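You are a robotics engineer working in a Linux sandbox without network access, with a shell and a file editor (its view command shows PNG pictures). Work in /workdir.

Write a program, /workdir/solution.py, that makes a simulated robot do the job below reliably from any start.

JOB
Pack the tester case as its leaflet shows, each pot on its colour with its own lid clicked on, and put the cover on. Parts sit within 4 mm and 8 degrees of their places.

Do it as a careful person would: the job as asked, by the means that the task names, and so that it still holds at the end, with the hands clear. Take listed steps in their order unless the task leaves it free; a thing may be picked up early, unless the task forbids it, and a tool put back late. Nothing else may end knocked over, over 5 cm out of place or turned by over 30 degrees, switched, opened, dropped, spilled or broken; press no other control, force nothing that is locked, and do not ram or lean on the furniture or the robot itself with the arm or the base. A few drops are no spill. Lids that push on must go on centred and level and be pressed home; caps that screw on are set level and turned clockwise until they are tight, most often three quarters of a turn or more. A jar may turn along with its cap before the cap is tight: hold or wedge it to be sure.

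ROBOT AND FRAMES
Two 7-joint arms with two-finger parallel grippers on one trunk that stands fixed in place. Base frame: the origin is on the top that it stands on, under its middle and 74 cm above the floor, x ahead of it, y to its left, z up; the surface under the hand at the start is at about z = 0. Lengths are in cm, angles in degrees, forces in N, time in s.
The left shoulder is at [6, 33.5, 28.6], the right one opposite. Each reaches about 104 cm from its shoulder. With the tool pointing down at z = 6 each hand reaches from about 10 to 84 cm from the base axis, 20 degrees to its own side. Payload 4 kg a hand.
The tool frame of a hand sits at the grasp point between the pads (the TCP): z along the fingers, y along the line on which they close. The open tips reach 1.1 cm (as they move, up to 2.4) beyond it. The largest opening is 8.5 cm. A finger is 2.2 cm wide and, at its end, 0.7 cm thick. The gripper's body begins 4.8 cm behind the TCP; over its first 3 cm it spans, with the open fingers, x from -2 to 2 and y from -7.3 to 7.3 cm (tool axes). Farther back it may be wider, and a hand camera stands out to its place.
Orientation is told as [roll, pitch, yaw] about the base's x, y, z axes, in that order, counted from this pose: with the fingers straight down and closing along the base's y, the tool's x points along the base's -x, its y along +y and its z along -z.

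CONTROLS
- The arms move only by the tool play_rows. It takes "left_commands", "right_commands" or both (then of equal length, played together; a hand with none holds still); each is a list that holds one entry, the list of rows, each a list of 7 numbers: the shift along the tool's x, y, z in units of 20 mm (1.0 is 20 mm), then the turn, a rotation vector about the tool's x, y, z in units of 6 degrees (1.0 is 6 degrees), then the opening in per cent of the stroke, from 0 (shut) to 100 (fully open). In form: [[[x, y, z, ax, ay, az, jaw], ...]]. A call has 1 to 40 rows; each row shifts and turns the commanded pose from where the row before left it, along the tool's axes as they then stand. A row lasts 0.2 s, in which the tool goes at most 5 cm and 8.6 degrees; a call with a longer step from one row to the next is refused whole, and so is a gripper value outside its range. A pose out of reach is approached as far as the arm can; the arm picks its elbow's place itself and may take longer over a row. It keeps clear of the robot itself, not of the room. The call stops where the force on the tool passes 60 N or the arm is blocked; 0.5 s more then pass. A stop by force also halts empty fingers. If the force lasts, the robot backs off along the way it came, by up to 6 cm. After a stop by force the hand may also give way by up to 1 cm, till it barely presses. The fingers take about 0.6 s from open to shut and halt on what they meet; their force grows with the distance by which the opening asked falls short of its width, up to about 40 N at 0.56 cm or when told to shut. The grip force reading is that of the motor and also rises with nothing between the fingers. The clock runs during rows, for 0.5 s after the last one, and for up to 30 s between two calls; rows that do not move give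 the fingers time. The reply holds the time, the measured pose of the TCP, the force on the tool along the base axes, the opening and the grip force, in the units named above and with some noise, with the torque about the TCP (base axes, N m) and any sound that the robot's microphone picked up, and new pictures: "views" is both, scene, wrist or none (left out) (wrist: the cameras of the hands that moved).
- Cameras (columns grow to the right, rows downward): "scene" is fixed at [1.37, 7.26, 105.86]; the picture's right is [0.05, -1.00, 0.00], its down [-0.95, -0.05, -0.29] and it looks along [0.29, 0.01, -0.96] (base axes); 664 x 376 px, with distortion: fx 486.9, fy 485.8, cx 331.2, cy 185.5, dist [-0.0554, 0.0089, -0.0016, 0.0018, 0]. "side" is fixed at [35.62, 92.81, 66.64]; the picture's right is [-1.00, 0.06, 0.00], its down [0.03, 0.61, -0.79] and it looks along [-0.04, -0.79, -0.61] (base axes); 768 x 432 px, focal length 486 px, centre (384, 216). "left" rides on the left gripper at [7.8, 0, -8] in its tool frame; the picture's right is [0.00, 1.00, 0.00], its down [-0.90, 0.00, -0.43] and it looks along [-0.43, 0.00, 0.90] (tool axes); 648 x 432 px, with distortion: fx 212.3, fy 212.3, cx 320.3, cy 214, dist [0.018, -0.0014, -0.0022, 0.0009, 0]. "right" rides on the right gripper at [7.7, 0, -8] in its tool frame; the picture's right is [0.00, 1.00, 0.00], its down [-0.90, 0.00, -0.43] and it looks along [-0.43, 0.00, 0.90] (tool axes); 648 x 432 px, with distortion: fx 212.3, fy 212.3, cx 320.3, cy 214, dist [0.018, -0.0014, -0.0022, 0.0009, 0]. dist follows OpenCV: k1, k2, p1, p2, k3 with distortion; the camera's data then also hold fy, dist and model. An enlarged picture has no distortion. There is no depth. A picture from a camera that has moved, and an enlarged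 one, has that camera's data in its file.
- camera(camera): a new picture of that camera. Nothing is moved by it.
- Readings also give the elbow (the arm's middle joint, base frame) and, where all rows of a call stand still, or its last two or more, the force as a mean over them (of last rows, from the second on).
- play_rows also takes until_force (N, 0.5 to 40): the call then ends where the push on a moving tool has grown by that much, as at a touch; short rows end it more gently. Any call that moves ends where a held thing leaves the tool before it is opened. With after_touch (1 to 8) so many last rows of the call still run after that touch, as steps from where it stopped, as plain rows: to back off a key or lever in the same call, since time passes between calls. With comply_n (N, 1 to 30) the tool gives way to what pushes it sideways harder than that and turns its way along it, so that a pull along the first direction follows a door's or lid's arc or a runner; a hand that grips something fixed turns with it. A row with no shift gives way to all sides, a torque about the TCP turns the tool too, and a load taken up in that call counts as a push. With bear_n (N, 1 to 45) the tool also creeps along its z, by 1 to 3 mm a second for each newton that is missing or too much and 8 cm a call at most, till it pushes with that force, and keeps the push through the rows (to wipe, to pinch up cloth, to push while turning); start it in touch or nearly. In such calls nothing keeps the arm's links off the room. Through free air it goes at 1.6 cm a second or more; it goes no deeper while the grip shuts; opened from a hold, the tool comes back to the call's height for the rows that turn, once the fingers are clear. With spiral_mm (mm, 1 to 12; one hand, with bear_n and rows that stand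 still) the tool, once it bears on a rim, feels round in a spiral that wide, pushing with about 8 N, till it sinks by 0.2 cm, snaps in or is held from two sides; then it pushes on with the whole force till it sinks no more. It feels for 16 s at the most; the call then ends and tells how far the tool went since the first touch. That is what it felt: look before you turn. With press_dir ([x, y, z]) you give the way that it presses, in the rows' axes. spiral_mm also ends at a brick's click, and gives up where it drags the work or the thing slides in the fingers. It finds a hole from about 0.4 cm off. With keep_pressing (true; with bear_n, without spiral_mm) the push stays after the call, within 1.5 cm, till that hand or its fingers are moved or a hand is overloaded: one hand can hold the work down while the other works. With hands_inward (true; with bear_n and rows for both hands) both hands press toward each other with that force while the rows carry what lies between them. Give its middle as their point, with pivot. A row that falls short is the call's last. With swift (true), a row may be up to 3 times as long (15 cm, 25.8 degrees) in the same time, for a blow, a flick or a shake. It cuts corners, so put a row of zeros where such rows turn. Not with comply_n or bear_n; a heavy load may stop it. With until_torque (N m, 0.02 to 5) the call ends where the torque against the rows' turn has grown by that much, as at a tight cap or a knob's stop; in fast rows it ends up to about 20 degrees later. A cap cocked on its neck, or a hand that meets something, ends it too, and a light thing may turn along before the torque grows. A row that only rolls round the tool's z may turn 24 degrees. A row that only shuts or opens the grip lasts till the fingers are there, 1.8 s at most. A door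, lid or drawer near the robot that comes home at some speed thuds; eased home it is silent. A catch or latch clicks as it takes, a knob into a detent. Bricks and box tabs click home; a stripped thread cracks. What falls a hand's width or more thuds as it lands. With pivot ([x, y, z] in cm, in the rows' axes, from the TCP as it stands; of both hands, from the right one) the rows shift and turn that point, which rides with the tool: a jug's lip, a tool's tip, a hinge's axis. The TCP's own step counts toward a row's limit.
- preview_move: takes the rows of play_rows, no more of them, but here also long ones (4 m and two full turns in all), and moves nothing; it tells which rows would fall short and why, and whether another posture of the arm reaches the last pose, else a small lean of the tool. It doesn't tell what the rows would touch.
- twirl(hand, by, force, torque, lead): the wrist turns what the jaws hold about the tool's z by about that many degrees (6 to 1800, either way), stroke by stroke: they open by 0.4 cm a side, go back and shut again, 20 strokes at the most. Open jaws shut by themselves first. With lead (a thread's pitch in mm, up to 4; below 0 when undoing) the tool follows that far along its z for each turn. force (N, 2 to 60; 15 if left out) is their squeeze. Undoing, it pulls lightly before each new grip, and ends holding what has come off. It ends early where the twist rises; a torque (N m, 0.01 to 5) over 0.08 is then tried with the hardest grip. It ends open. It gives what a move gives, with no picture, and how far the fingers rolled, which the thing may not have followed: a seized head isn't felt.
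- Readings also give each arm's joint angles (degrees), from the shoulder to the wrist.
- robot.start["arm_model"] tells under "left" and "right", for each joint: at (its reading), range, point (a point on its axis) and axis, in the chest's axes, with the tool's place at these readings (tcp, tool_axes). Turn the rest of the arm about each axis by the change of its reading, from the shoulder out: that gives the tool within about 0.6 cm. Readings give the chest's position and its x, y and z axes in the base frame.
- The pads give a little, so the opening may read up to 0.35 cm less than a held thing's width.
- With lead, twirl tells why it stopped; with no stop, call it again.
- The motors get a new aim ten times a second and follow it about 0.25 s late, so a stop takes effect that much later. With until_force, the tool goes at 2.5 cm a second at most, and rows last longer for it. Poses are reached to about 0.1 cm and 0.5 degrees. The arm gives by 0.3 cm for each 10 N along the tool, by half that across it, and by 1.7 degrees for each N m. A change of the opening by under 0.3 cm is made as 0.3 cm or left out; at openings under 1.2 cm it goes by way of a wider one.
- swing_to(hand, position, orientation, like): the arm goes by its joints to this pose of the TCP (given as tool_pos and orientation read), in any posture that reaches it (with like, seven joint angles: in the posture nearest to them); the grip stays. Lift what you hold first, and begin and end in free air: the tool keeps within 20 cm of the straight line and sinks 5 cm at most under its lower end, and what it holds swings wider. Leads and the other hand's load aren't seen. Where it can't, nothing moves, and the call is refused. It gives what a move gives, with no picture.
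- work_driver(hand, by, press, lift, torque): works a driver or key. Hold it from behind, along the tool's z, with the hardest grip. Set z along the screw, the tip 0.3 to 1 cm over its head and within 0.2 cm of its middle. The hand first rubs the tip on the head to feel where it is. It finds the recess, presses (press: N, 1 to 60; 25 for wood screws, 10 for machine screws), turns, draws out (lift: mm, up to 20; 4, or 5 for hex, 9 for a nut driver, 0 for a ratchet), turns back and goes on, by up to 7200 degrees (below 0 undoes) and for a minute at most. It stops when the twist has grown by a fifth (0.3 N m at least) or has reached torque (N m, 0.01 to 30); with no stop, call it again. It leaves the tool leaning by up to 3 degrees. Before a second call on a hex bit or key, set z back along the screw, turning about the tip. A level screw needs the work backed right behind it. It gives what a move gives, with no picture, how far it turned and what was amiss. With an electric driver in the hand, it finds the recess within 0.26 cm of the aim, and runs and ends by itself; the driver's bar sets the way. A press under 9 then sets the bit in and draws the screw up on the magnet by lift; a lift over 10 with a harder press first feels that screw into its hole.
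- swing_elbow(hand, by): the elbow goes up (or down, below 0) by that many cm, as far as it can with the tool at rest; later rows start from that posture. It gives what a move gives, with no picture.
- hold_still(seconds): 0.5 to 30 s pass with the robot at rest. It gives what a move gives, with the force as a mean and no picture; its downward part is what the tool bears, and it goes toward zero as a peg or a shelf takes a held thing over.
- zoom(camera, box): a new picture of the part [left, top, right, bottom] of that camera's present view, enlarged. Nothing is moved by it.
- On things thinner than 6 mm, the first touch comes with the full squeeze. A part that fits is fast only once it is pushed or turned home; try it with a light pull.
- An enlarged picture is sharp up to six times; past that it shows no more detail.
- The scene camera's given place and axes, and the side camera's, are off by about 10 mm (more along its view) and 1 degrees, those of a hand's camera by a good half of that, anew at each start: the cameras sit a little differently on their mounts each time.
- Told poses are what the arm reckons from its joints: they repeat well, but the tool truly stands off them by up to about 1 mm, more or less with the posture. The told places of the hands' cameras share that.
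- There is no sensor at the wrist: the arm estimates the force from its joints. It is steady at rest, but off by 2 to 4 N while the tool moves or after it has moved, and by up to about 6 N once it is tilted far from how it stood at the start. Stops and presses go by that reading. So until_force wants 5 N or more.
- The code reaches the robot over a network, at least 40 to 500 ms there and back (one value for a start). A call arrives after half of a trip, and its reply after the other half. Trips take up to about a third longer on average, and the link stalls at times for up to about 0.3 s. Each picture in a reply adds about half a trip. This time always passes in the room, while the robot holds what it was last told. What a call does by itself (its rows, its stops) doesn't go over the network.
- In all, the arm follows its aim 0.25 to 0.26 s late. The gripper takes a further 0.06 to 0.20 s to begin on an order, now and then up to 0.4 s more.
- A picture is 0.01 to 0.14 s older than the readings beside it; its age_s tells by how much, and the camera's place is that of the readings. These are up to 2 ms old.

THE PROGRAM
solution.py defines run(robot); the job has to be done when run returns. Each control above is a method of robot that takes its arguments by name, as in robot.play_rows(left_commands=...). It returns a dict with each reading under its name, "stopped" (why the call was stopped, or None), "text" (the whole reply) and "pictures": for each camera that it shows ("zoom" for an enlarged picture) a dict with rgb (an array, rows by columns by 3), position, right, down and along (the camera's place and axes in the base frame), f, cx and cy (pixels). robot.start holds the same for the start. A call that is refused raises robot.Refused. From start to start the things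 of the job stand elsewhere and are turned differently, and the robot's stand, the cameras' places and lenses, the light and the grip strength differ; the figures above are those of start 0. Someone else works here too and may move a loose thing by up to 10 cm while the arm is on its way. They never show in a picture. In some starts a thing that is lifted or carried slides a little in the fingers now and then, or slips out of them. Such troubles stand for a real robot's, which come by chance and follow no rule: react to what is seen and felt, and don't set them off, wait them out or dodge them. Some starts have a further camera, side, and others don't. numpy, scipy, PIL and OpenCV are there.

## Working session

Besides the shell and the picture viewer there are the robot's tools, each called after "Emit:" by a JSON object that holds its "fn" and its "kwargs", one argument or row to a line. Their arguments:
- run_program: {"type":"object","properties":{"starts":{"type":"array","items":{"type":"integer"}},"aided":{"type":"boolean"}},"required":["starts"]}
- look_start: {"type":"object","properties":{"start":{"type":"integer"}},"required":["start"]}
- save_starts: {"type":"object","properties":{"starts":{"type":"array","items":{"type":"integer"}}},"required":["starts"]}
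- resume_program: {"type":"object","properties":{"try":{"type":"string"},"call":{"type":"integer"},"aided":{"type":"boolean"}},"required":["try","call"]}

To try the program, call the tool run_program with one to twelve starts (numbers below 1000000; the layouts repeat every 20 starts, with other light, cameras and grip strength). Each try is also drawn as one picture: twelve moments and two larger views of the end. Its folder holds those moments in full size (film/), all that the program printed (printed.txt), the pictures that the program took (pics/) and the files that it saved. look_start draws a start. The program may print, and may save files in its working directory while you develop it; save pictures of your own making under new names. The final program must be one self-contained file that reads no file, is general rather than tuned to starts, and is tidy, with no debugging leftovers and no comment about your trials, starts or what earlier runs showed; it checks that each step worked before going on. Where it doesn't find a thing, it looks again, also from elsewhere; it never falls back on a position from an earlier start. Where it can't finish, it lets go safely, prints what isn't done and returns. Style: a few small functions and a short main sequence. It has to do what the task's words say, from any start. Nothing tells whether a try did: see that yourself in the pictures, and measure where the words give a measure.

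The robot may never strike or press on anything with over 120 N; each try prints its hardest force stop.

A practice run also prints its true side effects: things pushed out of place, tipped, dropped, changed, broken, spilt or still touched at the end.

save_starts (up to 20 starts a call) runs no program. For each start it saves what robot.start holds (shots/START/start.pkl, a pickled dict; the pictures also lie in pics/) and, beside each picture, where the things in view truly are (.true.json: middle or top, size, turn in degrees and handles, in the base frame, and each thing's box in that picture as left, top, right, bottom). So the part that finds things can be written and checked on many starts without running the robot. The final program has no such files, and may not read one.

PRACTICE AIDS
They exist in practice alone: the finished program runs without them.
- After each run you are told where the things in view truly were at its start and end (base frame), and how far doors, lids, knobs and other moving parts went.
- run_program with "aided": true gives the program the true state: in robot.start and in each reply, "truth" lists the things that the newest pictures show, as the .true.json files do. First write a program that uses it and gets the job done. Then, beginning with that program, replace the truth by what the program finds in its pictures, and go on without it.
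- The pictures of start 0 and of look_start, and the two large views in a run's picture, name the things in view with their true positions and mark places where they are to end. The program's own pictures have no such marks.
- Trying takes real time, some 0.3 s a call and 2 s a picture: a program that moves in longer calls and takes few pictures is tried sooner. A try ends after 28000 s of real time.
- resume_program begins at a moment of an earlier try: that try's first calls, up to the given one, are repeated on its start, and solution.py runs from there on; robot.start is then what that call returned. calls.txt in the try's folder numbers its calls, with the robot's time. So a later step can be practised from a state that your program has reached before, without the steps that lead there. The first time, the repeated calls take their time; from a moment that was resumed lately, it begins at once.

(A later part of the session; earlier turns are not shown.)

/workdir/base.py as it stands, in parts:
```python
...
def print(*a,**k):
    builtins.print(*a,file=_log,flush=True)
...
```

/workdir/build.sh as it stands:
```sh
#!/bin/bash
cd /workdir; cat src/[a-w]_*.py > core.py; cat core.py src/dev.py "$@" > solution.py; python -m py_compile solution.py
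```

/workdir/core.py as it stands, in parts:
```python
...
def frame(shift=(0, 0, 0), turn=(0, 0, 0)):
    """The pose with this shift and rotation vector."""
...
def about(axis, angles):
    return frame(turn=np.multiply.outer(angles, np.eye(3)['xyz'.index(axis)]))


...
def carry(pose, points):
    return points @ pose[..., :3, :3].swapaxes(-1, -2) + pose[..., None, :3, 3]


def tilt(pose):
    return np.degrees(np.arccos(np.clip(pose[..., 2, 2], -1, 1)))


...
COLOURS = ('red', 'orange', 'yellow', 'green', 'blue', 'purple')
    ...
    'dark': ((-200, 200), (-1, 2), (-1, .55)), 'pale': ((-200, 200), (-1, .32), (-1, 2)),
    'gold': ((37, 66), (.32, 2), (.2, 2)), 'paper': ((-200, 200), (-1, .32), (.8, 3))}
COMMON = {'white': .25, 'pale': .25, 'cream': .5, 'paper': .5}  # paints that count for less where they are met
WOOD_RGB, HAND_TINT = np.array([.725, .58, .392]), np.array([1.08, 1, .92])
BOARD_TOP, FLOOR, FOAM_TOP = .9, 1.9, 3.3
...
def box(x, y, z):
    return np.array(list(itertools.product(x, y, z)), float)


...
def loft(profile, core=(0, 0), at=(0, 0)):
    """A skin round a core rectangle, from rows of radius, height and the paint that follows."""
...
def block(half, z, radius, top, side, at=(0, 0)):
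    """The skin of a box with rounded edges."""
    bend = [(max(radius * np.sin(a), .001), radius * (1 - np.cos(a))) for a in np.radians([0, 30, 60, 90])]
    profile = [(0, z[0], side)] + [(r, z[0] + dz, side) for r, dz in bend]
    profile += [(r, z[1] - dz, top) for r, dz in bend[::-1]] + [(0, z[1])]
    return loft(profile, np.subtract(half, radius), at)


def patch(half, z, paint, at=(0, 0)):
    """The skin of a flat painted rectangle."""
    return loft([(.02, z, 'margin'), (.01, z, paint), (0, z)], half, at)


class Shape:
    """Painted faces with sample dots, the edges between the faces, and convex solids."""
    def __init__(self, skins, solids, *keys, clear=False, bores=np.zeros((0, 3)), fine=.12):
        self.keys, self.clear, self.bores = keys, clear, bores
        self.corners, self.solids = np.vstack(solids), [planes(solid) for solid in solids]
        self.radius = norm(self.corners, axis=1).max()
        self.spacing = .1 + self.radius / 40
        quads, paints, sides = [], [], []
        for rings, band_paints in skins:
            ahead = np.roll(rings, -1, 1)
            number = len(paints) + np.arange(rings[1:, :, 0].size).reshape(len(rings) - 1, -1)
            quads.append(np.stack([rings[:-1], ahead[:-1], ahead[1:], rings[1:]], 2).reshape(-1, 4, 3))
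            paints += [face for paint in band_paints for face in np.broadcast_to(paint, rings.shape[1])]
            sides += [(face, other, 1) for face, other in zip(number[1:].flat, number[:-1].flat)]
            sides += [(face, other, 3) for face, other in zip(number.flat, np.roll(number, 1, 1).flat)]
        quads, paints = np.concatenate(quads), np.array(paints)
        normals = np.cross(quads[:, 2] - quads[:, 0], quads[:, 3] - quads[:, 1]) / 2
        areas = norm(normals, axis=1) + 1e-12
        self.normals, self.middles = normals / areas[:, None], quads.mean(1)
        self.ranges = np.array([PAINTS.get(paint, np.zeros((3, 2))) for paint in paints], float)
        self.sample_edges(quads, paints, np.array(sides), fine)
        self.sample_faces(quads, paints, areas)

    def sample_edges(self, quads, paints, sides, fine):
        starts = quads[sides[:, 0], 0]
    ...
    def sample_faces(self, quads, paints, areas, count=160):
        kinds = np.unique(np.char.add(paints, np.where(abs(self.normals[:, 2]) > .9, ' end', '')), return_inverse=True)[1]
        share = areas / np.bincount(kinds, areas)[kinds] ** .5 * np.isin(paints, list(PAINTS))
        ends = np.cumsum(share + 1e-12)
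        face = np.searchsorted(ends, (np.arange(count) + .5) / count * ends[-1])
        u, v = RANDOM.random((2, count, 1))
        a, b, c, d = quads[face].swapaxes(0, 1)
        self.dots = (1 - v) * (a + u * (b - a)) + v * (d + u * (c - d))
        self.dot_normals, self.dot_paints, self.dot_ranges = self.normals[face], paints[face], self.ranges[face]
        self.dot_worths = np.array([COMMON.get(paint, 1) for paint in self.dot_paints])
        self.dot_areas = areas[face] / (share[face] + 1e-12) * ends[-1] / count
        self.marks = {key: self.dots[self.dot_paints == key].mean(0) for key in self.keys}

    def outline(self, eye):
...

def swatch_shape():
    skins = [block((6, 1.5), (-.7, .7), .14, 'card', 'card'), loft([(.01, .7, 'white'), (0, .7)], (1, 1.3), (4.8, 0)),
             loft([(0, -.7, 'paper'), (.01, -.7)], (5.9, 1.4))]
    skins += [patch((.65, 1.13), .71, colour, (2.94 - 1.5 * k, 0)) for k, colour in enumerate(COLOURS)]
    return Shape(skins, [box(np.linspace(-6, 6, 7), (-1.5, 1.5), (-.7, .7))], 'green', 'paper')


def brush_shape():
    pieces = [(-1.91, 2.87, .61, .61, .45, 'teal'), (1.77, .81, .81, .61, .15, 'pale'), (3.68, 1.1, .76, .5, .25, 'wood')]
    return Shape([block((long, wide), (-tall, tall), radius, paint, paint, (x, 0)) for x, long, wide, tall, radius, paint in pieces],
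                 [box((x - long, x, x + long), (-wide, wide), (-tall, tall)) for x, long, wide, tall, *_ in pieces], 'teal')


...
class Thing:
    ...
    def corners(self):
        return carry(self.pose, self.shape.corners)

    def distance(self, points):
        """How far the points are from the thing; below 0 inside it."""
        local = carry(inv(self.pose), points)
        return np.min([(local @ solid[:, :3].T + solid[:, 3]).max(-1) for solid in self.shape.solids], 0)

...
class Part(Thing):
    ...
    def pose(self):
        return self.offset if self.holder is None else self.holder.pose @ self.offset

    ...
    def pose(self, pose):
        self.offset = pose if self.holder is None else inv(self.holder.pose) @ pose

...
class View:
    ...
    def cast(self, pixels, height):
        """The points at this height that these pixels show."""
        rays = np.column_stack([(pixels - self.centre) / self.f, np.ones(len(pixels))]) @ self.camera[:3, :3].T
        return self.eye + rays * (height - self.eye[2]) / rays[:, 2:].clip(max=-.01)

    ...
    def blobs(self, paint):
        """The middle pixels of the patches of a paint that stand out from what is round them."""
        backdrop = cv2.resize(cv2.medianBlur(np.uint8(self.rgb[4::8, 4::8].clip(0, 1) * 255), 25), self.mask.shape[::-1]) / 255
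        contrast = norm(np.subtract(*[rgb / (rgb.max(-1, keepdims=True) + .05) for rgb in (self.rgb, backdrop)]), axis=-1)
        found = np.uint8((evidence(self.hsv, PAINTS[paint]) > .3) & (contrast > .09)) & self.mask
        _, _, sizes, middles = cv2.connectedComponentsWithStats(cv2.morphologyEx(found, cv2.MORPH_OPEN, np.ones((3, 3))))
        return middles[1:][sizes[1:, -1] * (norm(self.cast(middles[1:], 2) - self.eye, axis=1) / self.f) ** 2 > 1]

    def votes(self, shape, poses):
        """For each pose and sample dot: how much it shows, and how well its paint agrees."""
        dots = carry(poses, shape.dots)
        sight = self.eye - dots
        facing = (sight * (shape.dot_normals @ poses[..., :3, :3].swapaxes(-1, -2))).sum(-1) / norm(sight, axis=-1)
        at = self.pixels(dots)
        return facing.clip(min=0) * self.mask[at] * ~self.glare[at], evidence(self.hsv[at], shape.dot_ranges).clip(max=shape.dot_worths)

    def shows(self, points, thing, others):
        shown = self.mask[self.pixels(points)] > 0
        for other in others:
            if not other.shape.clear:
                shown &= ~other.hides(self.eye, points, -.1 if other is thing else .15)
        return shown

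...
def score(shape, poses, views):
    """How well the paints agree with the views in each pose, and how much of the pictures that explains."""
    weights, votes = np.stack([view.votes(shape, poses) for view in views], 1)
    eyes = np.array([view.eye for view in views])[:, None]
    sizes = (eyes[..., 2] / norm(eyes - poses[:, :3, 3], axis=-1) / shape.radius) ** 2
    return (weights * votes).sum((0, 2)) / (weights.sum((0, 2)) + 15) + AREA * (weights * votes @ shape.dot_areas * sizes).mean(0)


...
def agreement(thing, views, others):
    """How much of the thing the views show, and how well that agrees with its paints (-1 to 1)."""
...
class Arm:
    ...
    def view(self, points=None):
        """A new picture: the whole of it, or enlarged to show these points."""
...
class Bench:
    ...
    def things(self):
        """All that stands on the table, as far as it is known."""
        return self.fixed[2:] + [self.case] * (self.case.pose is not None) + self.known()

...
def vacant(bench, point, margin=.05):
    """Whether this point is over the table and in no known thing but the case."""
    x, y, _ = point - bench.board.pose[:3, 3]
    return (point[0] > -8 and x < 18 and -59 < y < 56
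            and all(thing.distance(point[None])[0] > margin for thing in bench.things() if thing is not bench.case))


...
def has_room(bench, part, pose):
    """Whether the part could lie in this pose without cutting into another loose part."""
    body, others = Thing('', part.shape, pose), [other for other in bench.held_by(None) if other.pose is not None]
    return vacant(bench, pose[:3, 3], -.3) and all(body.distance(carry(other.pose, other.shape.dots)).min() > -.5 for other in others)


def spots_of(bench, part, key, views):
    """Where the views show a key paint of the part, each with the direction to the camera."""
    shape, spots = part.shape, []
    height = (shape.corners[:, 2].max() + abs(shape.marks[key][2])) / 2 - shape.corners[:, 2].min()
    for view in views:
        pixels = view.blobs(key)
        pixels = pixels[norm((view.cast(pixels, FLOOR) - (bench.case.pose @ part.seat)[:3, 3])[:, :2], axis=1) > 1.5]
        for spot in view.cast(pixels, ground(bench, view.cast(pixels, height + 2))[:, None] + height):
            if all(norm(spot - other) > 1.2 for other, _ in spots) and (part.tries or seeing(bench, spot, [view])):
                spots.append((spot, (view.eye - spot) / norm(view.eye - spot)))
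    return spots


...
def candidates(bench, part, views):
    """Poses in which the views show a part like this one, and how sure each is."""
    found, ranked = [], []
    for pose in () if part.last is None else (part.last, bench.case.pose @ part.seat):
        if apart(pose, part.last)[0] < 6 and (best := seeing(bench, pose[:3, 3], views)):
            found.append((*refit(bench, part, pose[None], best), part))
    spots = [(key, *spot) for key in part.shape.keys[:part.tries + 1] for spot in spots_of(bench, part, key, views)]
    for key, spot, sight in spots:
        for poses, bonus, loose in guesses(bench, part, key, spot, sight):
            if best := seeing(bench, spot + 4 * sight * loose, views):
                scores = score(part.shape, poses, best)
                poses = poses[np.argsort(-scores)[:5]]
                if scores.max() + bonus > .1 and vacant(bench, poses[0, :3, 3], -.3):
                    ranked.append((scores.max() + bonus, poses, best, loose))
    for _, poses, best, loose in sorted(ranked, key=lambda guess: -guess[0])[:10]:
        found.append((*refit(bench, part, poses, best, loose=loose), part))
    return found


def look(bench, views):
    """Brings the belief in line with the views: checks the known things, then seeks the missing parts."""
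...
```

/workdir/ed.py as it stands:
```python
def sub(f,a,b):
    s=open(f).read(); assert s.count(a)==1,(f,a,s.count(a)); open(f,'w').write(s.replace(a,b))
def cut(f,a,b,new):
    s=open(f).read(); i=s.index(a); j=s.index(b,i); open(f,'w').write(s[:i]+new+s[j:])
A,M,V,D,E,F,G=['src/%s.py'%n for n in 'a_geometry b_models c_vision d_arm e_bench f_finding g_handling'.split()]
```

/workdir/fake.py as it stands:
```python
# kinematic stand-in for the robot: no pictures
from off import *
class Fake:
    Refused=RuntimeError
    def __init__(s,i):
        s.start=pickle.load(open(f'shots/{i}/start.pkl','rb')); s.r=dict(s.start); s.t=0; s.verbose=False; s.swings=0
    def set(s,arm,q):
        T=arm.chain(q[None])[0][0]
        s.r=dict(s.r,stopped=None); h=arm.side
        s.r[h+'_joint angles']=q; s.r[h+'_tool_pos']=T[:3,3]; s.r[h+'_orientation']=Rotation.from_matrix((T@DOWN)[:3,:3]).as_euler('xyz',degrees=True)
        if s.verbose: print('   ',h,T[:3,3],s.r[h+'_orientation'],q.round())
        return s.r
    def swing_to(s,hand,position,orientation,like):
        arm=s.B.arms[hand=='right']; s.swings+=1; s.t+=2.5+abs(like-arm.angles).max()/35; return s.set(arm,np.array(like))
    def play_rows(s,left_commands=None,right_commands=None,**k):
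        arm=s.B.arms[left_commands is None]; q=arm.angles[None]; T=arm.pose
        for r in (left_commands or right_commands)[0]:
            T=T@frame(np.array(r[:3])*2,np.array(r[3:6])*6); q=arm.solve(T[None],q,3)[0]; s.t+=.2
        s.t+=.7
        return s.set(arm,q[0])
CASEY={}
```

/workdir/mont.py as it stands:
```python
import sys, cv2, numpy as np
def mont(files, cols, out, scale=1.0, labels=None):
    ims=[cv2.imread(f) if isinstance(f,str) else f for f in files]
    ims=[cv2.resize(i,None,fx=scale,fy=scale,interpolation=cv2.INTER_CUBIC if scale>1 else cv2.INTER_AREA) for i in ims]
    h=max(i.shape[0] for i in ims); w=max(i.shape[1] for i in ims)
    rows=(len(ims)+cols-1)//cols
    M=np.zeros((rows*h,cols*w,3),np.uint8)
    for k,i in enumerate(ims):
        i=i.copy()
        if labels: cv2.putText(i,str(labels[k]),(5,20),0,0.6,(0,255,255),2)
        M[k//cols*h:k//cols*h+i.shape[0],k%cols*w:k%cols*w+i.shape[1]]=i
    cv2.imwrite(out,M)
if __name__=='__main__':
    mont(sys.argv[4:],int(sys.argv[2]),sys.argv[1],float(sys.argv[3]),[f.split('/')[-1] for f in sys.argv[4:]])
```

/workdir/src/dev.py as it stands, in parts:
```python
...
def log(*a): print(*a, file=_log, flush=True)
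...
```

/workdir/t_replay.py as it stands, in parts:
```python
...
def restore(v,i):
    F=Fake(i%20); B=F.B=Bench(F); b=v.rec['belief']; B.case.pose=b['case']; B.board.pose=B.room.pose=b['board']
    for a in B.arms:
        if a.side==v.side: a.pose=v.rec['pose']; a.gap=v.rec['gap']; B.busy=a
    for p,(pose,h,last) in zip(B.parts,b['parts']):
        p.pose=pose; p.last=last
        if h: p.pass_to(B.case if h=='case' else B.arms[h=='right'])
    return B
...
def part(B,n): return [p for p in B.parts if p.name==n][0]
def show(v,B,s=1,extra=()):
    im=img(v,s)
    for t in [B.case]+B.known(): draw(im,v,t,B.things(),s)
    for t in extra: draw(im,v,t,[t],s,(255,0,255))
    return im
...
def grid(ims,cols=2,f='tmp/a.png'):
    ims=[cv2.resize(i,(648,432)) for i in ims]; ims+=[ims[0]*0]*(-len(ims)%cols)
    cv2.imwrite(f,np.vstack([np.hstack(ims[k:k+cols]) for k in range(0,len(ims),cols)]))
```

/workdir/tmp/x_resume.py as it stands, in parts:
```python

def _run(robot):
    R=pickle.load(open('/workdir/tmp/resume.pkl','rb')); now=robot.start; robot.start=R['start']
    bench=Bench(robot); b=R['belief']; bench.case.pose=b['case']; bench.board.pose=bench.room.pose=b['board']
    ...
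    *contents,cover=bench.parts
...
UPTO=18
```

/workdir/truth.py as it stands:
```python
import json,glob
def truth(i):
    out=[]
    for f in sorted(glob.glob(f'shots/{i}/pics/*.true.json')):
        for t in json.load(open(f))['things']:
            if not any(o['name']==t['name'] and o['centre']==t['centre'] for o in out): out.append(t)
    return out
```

View /workdir/tmp/a.png

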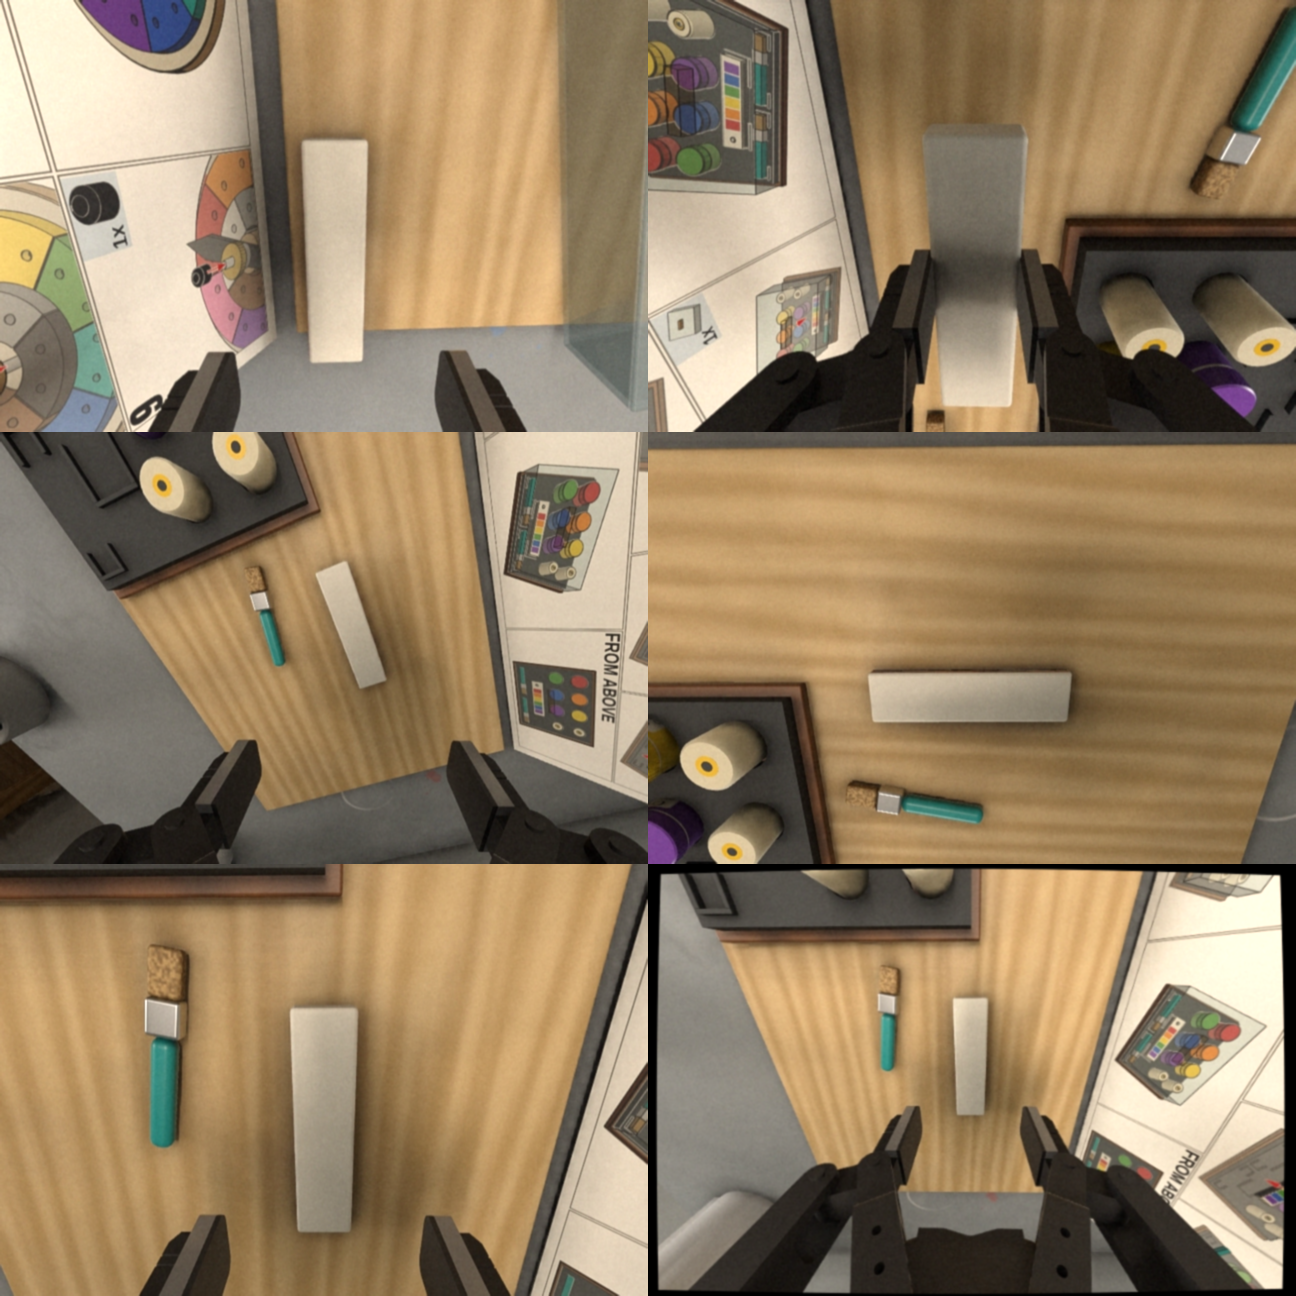

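```bash
cd /workdir && export OMP_NUM_THREADS=1 OPENBLAS_NUM_THREADS=1 && python - <<'E'
from ed import *
sub(M,"'paper': ((-200, 200), (-1, .32), (.8, 3))}","'paper': ((-200, 200), (-1, .32), (.3, 3)),\n    'bright': ((-200, 200), (-1, .32), (.8, 3))}")
sub(M,"'paper': .5}","'paper': .35}")
sub(M,"        self.keys, self.clear, self.bores = keys, clear, bores\n","        self.clear, self.bores = clear, bores\n")
sub(M,"        self.marks = {key: self.dots[self.dot_paints == key].mean(0) for key in self.keys}\n","")
sub(M,"        self.sample_faces(quads, paints, areas)\n","        self.sample_faces(quads, paints, areas)\n        self.marks = {key: self.dots[self.dot_paints == key].mean(0) for key in keys}\n")
sub(M,"""    return Shape(skins, [box(np.linspace(-6, 6, 7), (-1.5, 1.5), (-.7, .7))], 'green', 'paper')
""","""    shape = Shape(skins, [box(np.linspace(-6, 6, 7), (-1.5, 1.5), (-.7, .7))], 'green', 'paper')
    shape.marks['bright'] = shape.marks['paper']
    return shape
""")
sub(F,"for key in part.shape.keys[:part.tries + 1] for","for key in list(part.shape.marks)[:None if part.tries else 1] for")
E
./build.sh tmp/x_resume.py; cat > t_flip2.py <<'E'
from t_replay import *
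import core,re,multiprocessing as mp
def one(c):
    d,ns=c; vs=[V(d,n) for n in ns]
    T=[t for v in vs for t in v.rec['truth'] or [] if 'swatch' in t['name']]
    c=np.array(T[0]['centre']) if T else np.array([53.5,52,1.6]) if d[:3]=='020' else None
    B=restore(vs[0],49); p=part(B,'swatch book'); p.tries=3; p.doubt=.9
    if p.pose is not None: return
    if len(ns)==2: p.last=None
    for q in B.parts: q.sure=1.5
    t=time.time(); look(B,vs)
    seen=c is not None and vs[-1].shows(c[None]+(0,0,.8),None,[])[0]
    return '%s %s %s %.0fs %s'%(d[:3],ns,'vis' if seen else '   ',time.time()-t,None if p.pose is None else '%.2f %s t%d'%(p.sure,p.pose[:3,3]-(c if c is not None else 0),tilt(p.pose)))
C=[]
for d,lim in (('025_start49',62),('020_start49',135)):
    vs=[]
    for l in open('runs/%s/log.txt'%d):
        if l.startswith('  view'): vs+=[int(l.split()[1])] if 'swatch' in l else []
        elif l.startswith('   look') and vs and vs[-1]<lim: C.append((d,vs[-2:])); vs=[]
        elif l.startswith('   sight'): vs=[]
with mp.Pool(2) as P: print(*[r for r in P.map(one,C,1) if r],sep='\n')
E
python t_flip2.py
```

```text
025 [6, 7] vis 8s 1.25 [ 0.08 -0.05  0.01] t174
025 [8, 9] vis 4s None
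025 [10] vis 1s 1.26 [0.05 0.12 0.15] t177
025 [17, 18] vis 4s 1.30 [-0.03 -0.09  0.  ] t180
025 [19, 20] vis 7s 0.95 [-0.22 -0.09  0.  ] t179
025 [21, 22] vis 6s 1.31 [-0.02 -0.05  0.  ] t180
025 [23] vis 4s 1.22 [ 0.03 -0.11  0.  ] t179
025 [24] vis 4s 1.24 [-0.   -0.12  0.03] t179
025 [25, 26] vis 6s 1.10 [ 0.01 -0.07  0.  ] t180
025 [27, 28] vis 7s 1.25 [-0.06 -0.03  0.  ] t179
025 [29, 30] vis 8s None
025 [31, 32]     7s None
025 [33, 34]     6s None
025 [35, 36] vis 8s 0.96 [-0.04 -0.09  0.  ] t179
025 [37] vis 3s 1.24 [ 0.03 -0.09  0.  ] t179
025 [38] vis 2s 1.25 [ 0.01 -0.09  0.  ] t180
025 [39, 40] vis 7s 1.05 [-0.01 -0.09  0.  ] t179
025 [41, 42] vis 3s 1.31 [-0.06 -0.01  0.  ] t179
025 [43, 44] vis 10s 0.98 [-0.01 -0.57  0.  ] t180
025 [45] vis 3s 0.99 [ 0.02  1.87 -0.  ] t179
025 [46] vis 3s 1.25 [-0.01 -0.11  0.  ] t179
025 [47, 48] vis 5s 1.14 [-0.07 -0.62  0.  ] t180
025 [49, 50] vis 9s 1.17 [ 0.05 -0.    0.  ] t179
025 [51, 52] vis 11s None
025 [53] vis 4s 1.25 [ 0.06 -0.02 -0.  ] t179
025 [54] vis 2s 1.26 [0.06 0.04 0.  ] t179
025 [55, 56] vis 13s 1.05 [-0.01  1.06  0.  ] t179
025 [57, 58] vis 8s 0.98 [-0.19 -0.08  0.  ] t180
025 [59, 60] vis 8s 1.31 [-0.02 -0.05  0.  ] t179
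025 [61] vis 3s 1.24 [ 0.04 -0.04 -0.  ] t179
020 [99] vis 2s 1.73 [-3.19 -0.69  0.07] t0
020 [100, 101] vis 10s None
020 [102, 103] vis 8s None
020 [104, 105]     11s None
020 [106, 107]     11s None
020 [108, 109]     8s None
020 [110, 111]     8s None
020 [112, 113] vis 11s None
020 [114, 115]     8s None
020 [116, 117]     13s None
020 [118, 119] vis 6s None
020 [120, 121] vis 9s 1.15 [ 0.17 -0.03  0.01] t178
020 [122, 123]     14s None
020 [124, 125]     10s None
020 [126, 127]     14s None
020 [128, 129]     14s None
020 [130, 131] vis 12s None
020 [132, 133]     9s None
```

```bash
cd /workdir && export OMP_NUM_THREADS=1 OPENBLAS_NUM_THREADS=1 && python - <<'E'
from ed import *
cut(M,"COMMON = ","WOOD_RGB","""VOTES = {'white': (-1, .25), 'pale': (-1, .25), 'cream': (-1, .5), 'paper': (-1, .5), 'bright': (0, 1)}  # if not -1 to 1
""")
sub(M,"        self.dot_worths = np.array([COMMON.get(paint, 1) for paint in self.dot_paints])","        self.dot_votes = np.array([VOTES.get(paint, (-1, 1)) for paint in self.dot_paints]).T")
sub(V,".clip(max=shape.dot_worths)",".clip(*shape.dot_votes)")
cut(M,"def swatch_shape","def brush_shape","""def swatch_shape():
    skins = [block((6, 1.5), (-.7, .7), .14, 'card', 'card'), loft([(.01, .7, 'white'), (0, .7)], (1, 1.3), (4.8, 0))]
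    skins += [patch((.65, 1.13), .71, colour, (2.94 - 1.5 * k, 0)) for k, colour in enumerate(COLOURS)]
    skins += [loft([(0, -.7, paint), (.01, -.7)], (5.9, 1.4)) for paint in ('paper', 'bright')]
    return Shape(skins, [box(np.linspace(-6, 6, 7), (-1.5, 1.5), (-.7, .7))], 'green', 'paper', 'bright')


""")
E
./build.sh tmp/x_resume.py; python - <<'E'
from off import *
s=swatch_shape(); print(np.unique(s.dot_paints,return_counts=True),s.marks, np.sort(s.dots[s.dot_paints=='paper'][:,0]))
E
python t_flip2.py
```

```text
(array(['blue', 'bright', 'green', 'orange', 'paper', 'purple', 'red', 'white', 'yellow'], dtype='<U6'), array([11, 38, 11, 11, 38, 12, 12, 15, 12])) {'green': array([-1.68, -0.03,  0.71]), 'paper': array([-0.17, -0.02, -0.7 ]), 'bright': array([-0.08, -0.09, -0.7 ])} [-5.19 -4.74 -4.72 -4.71 -4.66 -4.66 -4.62 -4.19 -2.87 -2.5  -2.26 -2.21 -1.93 -1.9  -1.8  -1.67 -1.63 -1.   -0.51 -0.37  0.    0.19  0.3   0.57  0.82  0.82  1.    1.13  2.51  2.98  4.16  4.45  4.85
  4.99  5.69  5.76  5.79  5.8 ]
025 [6, 7] vis 7s 1.66 [ 0.01 -0.08 -0.19] t172
025 [8, 9] vis 6s 1.68 [0.06 0.06 0.07] t178
025 [10] vis 2s 1.57 [0.06 0.1  0.08] t178
025 [17, 18] vis 18s 1.21 [-0.03  1.24 -0.  ] t179
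025 [19, 20] vis 13s 1.08 [13.97 25.55 -0.71] t174
025 [21, 22] vis 10s 1.56 [-0.02 -0.05  0.  ] t180
025 [23] vis 5s 1.14 [ 0.03 -0.06 -0.  ] t179
025 [24] vis 7s 1.22 [-0.01 -0.12  0.03] t179
025 [25, 26] vis 14s 1.04 [0.03 0.31 0.  ] t180
025 [27, 28] vis 12s 1.30 [-0.06 -0.02  0.  ] t179
025 [29, 30] vis 18s 1.21 [-0.07 -0.05  0.  ] t180
025 [31, 32]     8s None
025 [33, 34]     4s None
025 [35, 36] vis 9s 1.32 [-0.06 -0.12  0.  ] t179
025 [37] vis 3s 1.16 [ 0.03 -0.09  0.  ] t179
025 [38] vis 7s 1.18 [0.01 1.19 0.  ] t179
025 [39, 40] vis 12s 1.14 [13.88 -3.05 -0.36] t170
025 [41, 42] vis 7s 1.41 [-0.06 -0.01 -0.  ] t179
025 [43, 44] vis 9s 1.29 [-0.01 -0.09 -0.  ] t179
025 [45] vis 4s 1.09 [ 0.02 -0.13 -0.  ] t179
025 [46] vis 5s 1.22 [-0.01 -0.11  0.  ] t179
025 [47, 48] vis 14s 1.15 [-0.07  0.68  0.12] t178
025 [49, 50] vis 16s 1.27 [ 0.06 -0.    0.  ] t179
025 [51, 52] vis 8s 1.53 [-0.01  0.2   0.  ] t179
025 [53] vis 5s 1.25 [0.06 0.03 0.  ] t179
025 [54] vis 3s 1.39 [0.06 0.04 0.  ] t180
025 [55, 56] vis 8s 1.47 [-0.02 -0.07  0.  ] t179
025 [57, 58] vis 14s 1.22 [13.86  3.71 -0.07] t169
025 [59, 60] vis 7s 1.54 [-0.02 -0.06  0.  ] t179
025 [61] vis 4s 1.16 [ 0.04 -0.04  0.  ] t179
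020 [99] vis 3s 1.72 [-3.19 -0.67  0.06] t0
020 [100, 101] vis 5s 1.56 [ 0.09 -0.1   0.21] t174
020 [102, 103] vis 4s 1.60 [0.11 0.04 0.08] t178
020 [104, 105]     10s None
020 [106, 107]     9s None
020 [108, 109]     7s None
020 [110, 111]     5s 1.36 [ 0.22 -0.09  0.12] t176
020 [112, 113] vis 8s 1.52 [0.12 0.1  0.19] t177
020 [114, 115]     9s None
020 [116, 117]     11s None
020 [118, 119] vis 5s 1.58 [0.14 0.03 0.04] t179
020 [120, 121] vis 5s 1.55 [ 0.18 -0.03 -0.03] t178
020 [122, 123]     14s None
020 [124, 125]     4s 1.25 [  0.8  -22.85   1.  ] t93
020 [126, 127]     13s 1.02 [  0.88 -38.09  -0.05] t173
020 [128, 129]     10s None
020 [130, 131] vis 16s 1.10 [ 0.75 -3.45  0.26] t168
020 [132, 133]     9s 1.21 [  1.13 -55.58  -0.18] t171
```

```bash
cd /workdir && export OMP_NUM_THREADS=1 OPENBLAS_NUM_THREADS=1 && python - <<'E'
from ed import *
sub(M,"loft([(0, -.7, paint), (.01, -.7)], (5.9, 1.4)) for","loft([(.4, -.7, paint), (.7, -.7)], (5.2, .7)) for")
sub(F,'''    """Whether the part could lie in this pose without cutting into another loose part."""
''','''    """Whether the part could lie in this pose without cutting into the room or another loose part."""
''')
sub(F,"""    return vacant(bench, pose[:3, 3], -.3) and all(body.distance(carry(other.pose, other.shape.dots)).min() > -.5 for other in others)
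""","""    gaps = [bench.room.distance(body.corners())] + [body.distance(carry(other.pose, other.shape.dots)) for other in others]
    return vacant(bench, pose[:3, 3], -.3) and np.hstack(gaps).min() > -.5
""")
E
./build.sh tmp/x_resume.py; python - <<'E'
from off import *
s=swatch_shape(); print(np.unique(s.dot_paints,return_counts=True),s.marks, np.sort(s.dots[s.dot_paints=='paper'][:,0]))
E
python t_flip2.py | grep -vE "^025 \[(2[5-9]|[345][0-9]).* \[ ?-?0\.[01][0-9]? +-?0\.[01]"
```

```text
(array(['blue', 'bright', 'green', 'orange', 'paper', 'purple', 'red', 'white', 'yellow'], dtype='<U6'), array([15, 25, 15, 15, 24, 16, 15, 20, 15])) {'green': array([-1.62,  0.03,  0.71]), 'paper': array([-0.16, -0.02, -0.7 ]), 'bright': array([-0.55,  0.01, -0.7 ])} [-5.87 -5.82 -5.36 -4.51 -3.94 -3.59 -2.88 -2.71 -2.71 -2.53 -2.3  -2.22 -0.13  0.57  0.9   1.63  3.25  4.07  4.55  4.55  4.95  5.08  5.51  5.73]
025 [6, 7] vis 6s 1.43 [ 0.09 -0.12  0.15] t176
025 [8, 9] vis 5s 1.48 [0.01 0.08 0.21] t173
025 [10] vis 2s 1.44 [0.05 0.09 0.14] t178
025 [17, 18] vis 8s 1.44 [-0.03 -0.08  0.  ] t180
025 [19, 20] vis 11s None
025 [21, 22] vis 7s 1.51 [-0.02 -0.05  0.  ] t179
025 [23] vis 2s 1.09 [ 0.03 -0.1   0.03] t179
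025 [24] vis 2s 1.26 [-0.01 -0.12  0.03] t179
025 [27, 28] vis 6s None
025 [31, 32]     6s None
025 [33, 34]     5s None
025 [39, 40] vis 11s None
025 [41, 42] vis 7s None
025 [47, 48] vis 5s None
025 [49, 50] vis 10s None
025 [51, 52] vis 5s 1.45 [-0.  -0.1  0. ] t179
025 [57, 58] vis 11s 1.09 [-0.2  -0.08  0.  ] t180
025 [61] vis 2s 1.14 [ 0.04 -0.05  0.  ] t179
020 [99] vis 2s 1.75 [-3.19 -0.68  0.06] t0
020 [100, 101] vis 12s 1.49 [ 0.09 -0.09  0.14] t174
020 [102, 103] vis 8s 0.94 [1.14 0.05 0.07] t89
020 [104, 105]     9s None
020 [106, 107]     8s None
020 [108, 109]     7s None
020 [110, 111]     9s 0.93 [0.88 0.51 0.56] t94
020 [112, 113] vis 12s None
020 [114, 115]     9s None
020 [116, 117]     13s 1.19 [ -1.31 -37.15   0.02] t177
020 [118, 119] vis 12s 1.52 [ 0.15 -0.01  0.04] t177
020 [120, 121] vis 10s 1.16 [0.91 0.01 0.73] t94
020 [122, 123]     9s None
020 [124, 125]     8s None
020 [126, 127]     9s None
020 [128, 129]     12s None
020 [130, 131] vis 9s 1.49 [ 0.12 -0.07  0.06] t178
020 [132, 133]     10s 1.06 [ -0.92 -56.33  -0.17] t169
```

```bash
cd /workdir && export OMP_NUM_THREADS=1 OPENBLAS_NUM_THREADS=1 && python - <<'E'
from t_replay import *
ims=[]
for ns,c,t in (((116,117),(52.2,14.85,1.6),177),((132,133),(52.6,-4.3,1.43),169)):
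    for n in ns:
        v=V('020_start49',n); B=restore(v,49); p=part(B,'swatch book'); p.pose=frame(c,[0,0,90])@about('x',180); ims.append(show(v,B))
        print(agreement(p,[v],B.things()))
grid(ims)
E
```

```text
(np.float64(16.597169864975495), np.float64(0.6590485288893587))
(np.float64(0.0), np.float64(0.0))
(np.float64(18.925706361146432), np.float64(0.468856423758778))
(np.float64(0.0), np.float64(0.0))
```

View /workdir/tmp/a.png

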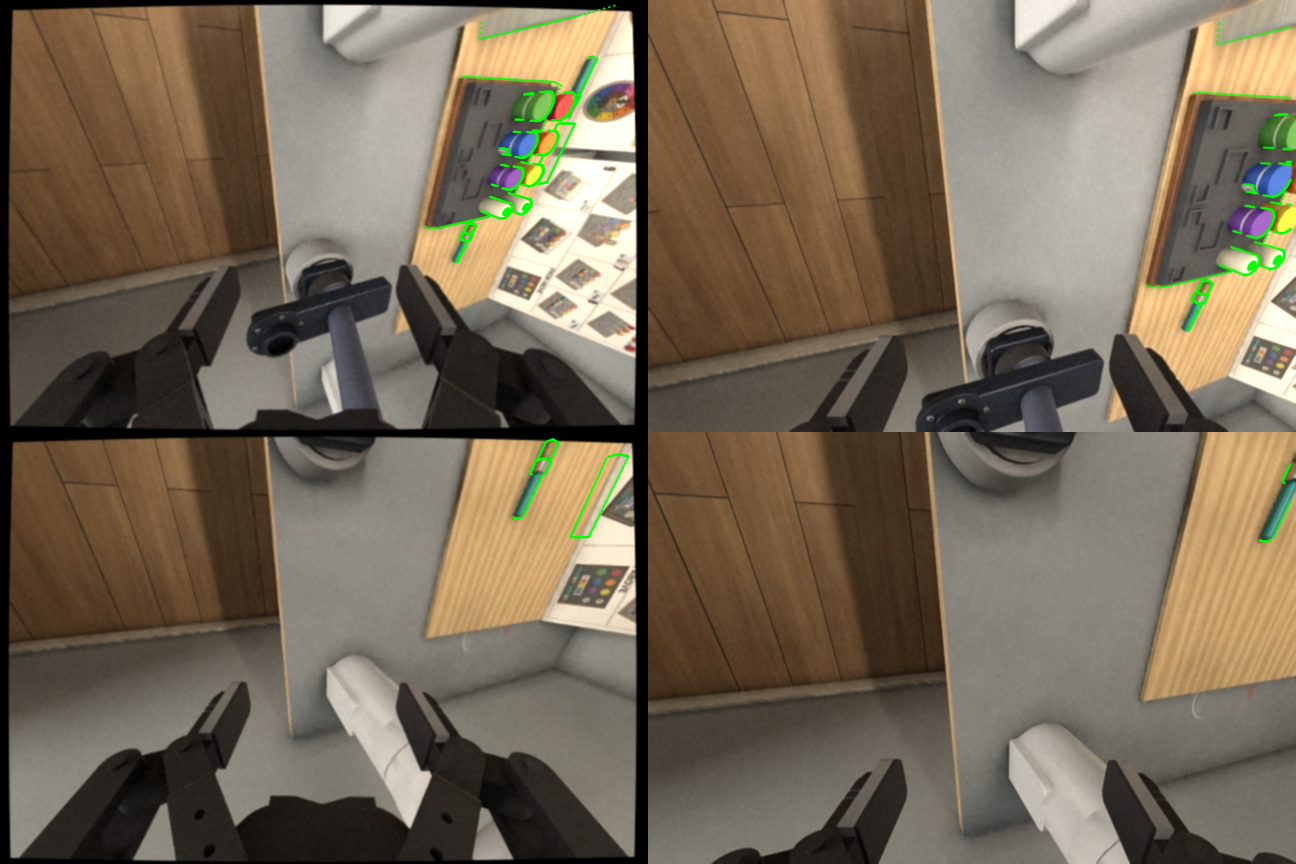

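```bash
cd /workdir && export OMP_NUM_THREADS=1 OPENBLAS_NUM_THREADS=1 && python - <<'E'
from ed import *
sub(F,"""                scores = score(part.shape, poses, best)
""","""                scores = score(part.shape, poses, best) - (bench.room.distance(carry(poses, part.shape.corners)).min(1) < -.8)
""")
sub(F,"""        pixels = view.blobs(key)
""","""        pixels = view.blobs(key)
        pixels = pixels[norm(view.cast(pixels, FLOOR) - view.eye, axis=1) < (42 if key in ('paper', 'bright') else 99)]
""")
E
./build.sh tmp/x_resume.py; python t_flip2.py | grep -vE "^025 \[(2[5-9]|[345][0-9]).* \[ ?-?0\.[01][0-9]? +-?0\.[01]"
```

```text
025 [6, 7] vis 5s 1.43 [ 0.09 -0.12  0.15] t176
025 [8, 9] vis 5s 1.50 [0.01 0.08 0.25] t173
025 [10] vis 2s 1.44 [0.06 0.09 0.05] t179
025 [17, 18] vis 4s 1.41 [-0.03 -0.09  0.  ] t179
025 [19, 20] vis 14s None
025 [21, 22] vis 6s 1.57 [-0.02 -0.05  0.  ] t179
025 [23] vis 2s 1.11 [ 0.03 -0.13  0.03] t179
025 [24] vis 5s 1.23 [-0.01 -0.12  0.03] t179
025 [25, 26] vis 12s None
025 [27, 28] vis 7s None
025 [31, 32]     8s None
025 [33, 34]     4s None
025 [39, 40] vis 13s None
025 [41, 42] vis 10s None
025 [49, 50] vis 10s None
025 [54] vis 2s 1.28 [ 0.06 -0.27 -0.  ] t179
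025 [61] vis 2s 1.13 [ 0.04 -0.04 -0.  ] t179
020 [99] vis 3s 1.76 [-3.19 -0.67  0.06] t0
020 [100, 101] vis 8s 1.59 [ 0.11 -0.07  0.18] t178
020 [102, 103] vis 3s 1.42 [0.12 0.04 0.09] t178
020 [104, 105]     8s None
020 [106, 107]     6s None
020 [108, 109]     6s None
020 [110, 111]     5s None
020 [112, 113] vis 6s 1.51 [0.11 0.09 0.18] t177
020 [114, 115]     6s None
020 [116, 117]     10s None
020 [118, 119] vis 5s 1.58 [0.13 0.02 0.11] t178
020 [120, 121] vis 5s 1.40 [ 0.18 -0.03 -0.01] t179
020 [122, 123]     7s None
020 [124, 125]     4s None
020 [126, 127]     7s None
020 [128, 129]     12s None
020 [130, 131] vis 7s 1.49 [ 0.12 -0.05  0.03] t178
020 [132, 133]     8s None
```

```bash
cd /workdir && export OMP_NUM_THREADS=1 OPENBLAS_NUM_THREADS=1 && cat > tmp/t1.py <<'E'
import sys; sys.path.insert(0,'.')
from t_replay import *
import core
for ns in ((19,20),(27,28),(41,42)):
    vs=[V('025_start49',n) for n in ns]; B=restore(vs[0],49); p=part(B,'swatch book'); p.tries=3; p.last=None
    for key in p.shape.marks:
        S=spots_of(B,p,key,vs); print(key,len(S),[s[0].round(1) for s in S if norm(s[0][:2]-(41.3,-6.7))<7])
    _r=core.refit
    def refit(b,p,poses,best,*a,**k):
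        r=_r(b,p,poses,best,*a,**k); print('  ',poses[0,:3,3].round(1),'t%d'%tilt(poses[0]),'score %.2f'%score(p.shape,poses[:1],best)[0],'-> %.2f'%r[0],r[1][:3,3].round(1)); return r
    core.refit=refit; candidates(B,p,vs); core.refit=_r
E
python tmp/t1.py
```

```text
green 1 []
paper 22 [array([41.4, -6.8,  2.3])]
bright 14 [array([41.6, -4.2,  2.3]), array([42.1, -2. ,  2.3])]
   [40.8 -6.9  2.4] t89 score 0.26 -> 0.74 [41.9 -7.   2.4]
   [40.5 -6.7  2.4] t89 score 0.25 -> 0.59 [40.9 -6.4  2.4]
   [40.9 -4.4  2.4] t89 score 0.23 -> 0.78 [41.  -6.9  2.4]
   [ 30.3 -28.1   1.6] t180 score 0.20 -> 0.32 [ 29.3 -28.7   0.8]
   [ 34.7 -28.    1.6] t180 score 0.19 -> 0.30 [ 34.5 -28.7   0.8]
   [ 53.3 -32.9   1.5] t89 score 0.19 -> 0.24 [ 52.8 -31.9   1.5]
   [ 51.7 -33.3   0.7] t180 score 0.19 -> 0.37 [ 51.8 -30.5   0.7]
   [ 36.9 -28.6   1.5] t89 score 0.18 -> 0.40 [ 33.2 -29.2   1.6]
   [ 52.2 -33.9   1.5] t89 score 0.18 -> 0.20 [ 52.4 -35.5   1.5]
   [ 54.9 -23.6   1.5] t89 score 0.17 -> 0.78 [ 56.2 -21.7   2. ]
green 3 []
paper 16 [array([41.3, -7.6,  2.3])]
bright 12 [array([41.3, -4.1,  2.3])]
   [ 19.9 -15.4   1.6] t179 score 0.23 -> 0.40 [ 19.3 -13.4   0.8]
   [ 13.8 -18.3   1.5] t89 score 0.22 -> 0.19 [ 12.5 -17.4   1.5]
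   [ 15.7 -20.    1.6] t179 score 0.22 -> 0.28 [ 14.9 -20.1   0.8]
   [ 14.9 -19.5   1.5] t89 score 0.22 -> 0.22 [ 13.2 -18.2   1.5]
   [20.9 -1.2  4. ] t180 score 0.22 -> 0.61 [18.7 -0.7  1. ]
   [19.7 -7.3  2.4] t89 score 0.22 -> 0.17 [14.2 -8.1  1.5]
   [19.7 -0.1  4.8] t89 score 0.22 -> 0.19 [18.6 -0.4  1.5]
   [ 19.3 -15.3   2.4] t89 score 0.22 -> 0.12 [ 16.2 -15.5   1.6]
   [20.2 -8.2  1.6] t179 score 0.22 -> 0.04 [19.1 -8.4  1.6]
   [19.3 -8.   2.4] t89 score 0.20 -> 0.16 [16.5 -4.   1.5]
green 4 []
paper 18 [array([41.3, -7.5,  2.3])]
bright 13 [array([41.4, -4.6,  2.3]), array([41.4, -2.5,  2.3])]
   [41.2 -6.7  1.6] t179 score 0.28 -> 1.46 [41.2 -6.7  1.6]
   [41.3 -6.8  1.6] t179 score 0.23 -> 1.46 [41.2 -6.7  1.6]
   [ 19.6 -16.8   1.6] t180 score 0.23 -> 0.40 [ 19.3 -14.5   0.8]
   [19.3 -7.5  1.6] t180 score 0.22 -> -0.06 [19.7 -9.8  1.9]
   [ 15.9 -20.9   0.7] t180 score 0.22 -> 0.15 [ 16.4 -22.3   0.7]
   [40.3 -6.8  2.4] t89 score 0.22 -> 0.56 [40.4 -6.7  2.4]
   [ 15.1 -19.7   1.5] t89 score 0.22 -> 0.18 [ 14.1 -21.1   1.5]
   [16.  -7.2  1.5] t89 score 0.22 -> 0.16 [12.9 -6.1  1.5]
   [16.3 -6.9  1.5] t89 score 0.22 -> 0.18 [12.8 -7.6  1.5]
   [11.5  0.9  1.5] t89 score 0.22 -> 0.31 [13.2 -2.1  1.5]
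```

Emit:
{"fn": "resume_program", "kwargs": {
  "try": "020_start49",
  "call": 342,
  "aided": true
}}

```text
start 49: the program ran to its end; ended at 1251 s after 160 calls; force stops 0; side effects: none; picture: runs/026_start49/film.png
truly, at the start (base frame, cm): red tester middle [32.6, -18.2, 2.9], turned 48.0 degrees; orange tester middle [19.0, -9.0, 2.4], turned -68.0 degrees; yellow tester middle [30.8, -25.0, 2.9], turned -58.0 degrees; green tester middle [16.2, 8.5, 2.0], turned 51.0 degrees; blue tester middle [48.8, 18.4, 2.9], turned -21.0 degrees; purple tester middle [23.7, -15.6, 2.9], turned -153.0 degrees; mini roller middle [51.3, 36.8, 3.4], turned 144.0 degrees; mini brush middle [33.7, -3.0, 1.5], turned 79.0 degrees; mini roller middle [48.2, 6.3, 3.4], turned -90.0 degrees; mini brush middle [50.7, 26.8, 1.5], turned -93.0 degrees; swatch book middle [50.2, 51.4, 1.6], turned -79.0 degrees; case cover middle [30.6, 45.5, 5.0], turned 103.0 degrees; red lid middle [39.6, -17.3, 1.5], turned 134.0 degrees; orange lid middle [51.0, -25.9, 1.5], turned -56.0 degrees; yellow lid middle [49.9, -5.1, 1.5], turned 70.0 degrees; green lid middle [42.5, -9.6, 1.5], turned -81.0 degrees
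truly, at the end (base frame, cm): red tester middle [38.6, 23.7, 3.9], turned -151.0 degrees; orange tester middle [38.6, 18.3, 3.9], turned -89.0 degrees; yellow tester middle [38.7, 12.9, 3.9], turned 99.0 degrees; green tester middle [33.2, 23.7, 3.9], turned 125.0 degrees; blue tester middle [33.2, 18.3, 3.9], turned -6.0 degrees; purple tester middle [33.2, 12.9, 3.9], turned 124.0 degrees; mini roller middle [38.7, 7.2, 4.4], turned 103.0 degrees; mini brush middle [24.2, 10.0, 3.9], turned -89.0 degrees; mini roller middle [33.3, 7.2, 4.4], turned -109.0 degrees; mini brush middle [24.1, 20.7, 4.1], turned -89.0 degrees; swatch book middle [28.2, 15.4, 4.0], turned -89.0 degrees; case cover middle [31.8, 15.4, 6.0], turned 91.0 degrees; red lid middle [38.6, 23.7, 5.7], turned 106.0 degrees; orange lid middle [38.6, 18.3, 5.7], turned 12.0 degrees; yellow lid middle [38.7, 12.9, 5.7], turned -77.0 degrees; green lid middle [33.2, 23.7, 5.7], turned 3.0 degrees
swatch book: the left hand did not get through: stopped in row 3 (left hand): the held thing left the tool; the commanded pose is now the measured one
left [] [0, 0, 0, 0, 0, 0, 0, 0, 0, 0, 0, 0, 0, 0, 6, 1, 2, 1]
```

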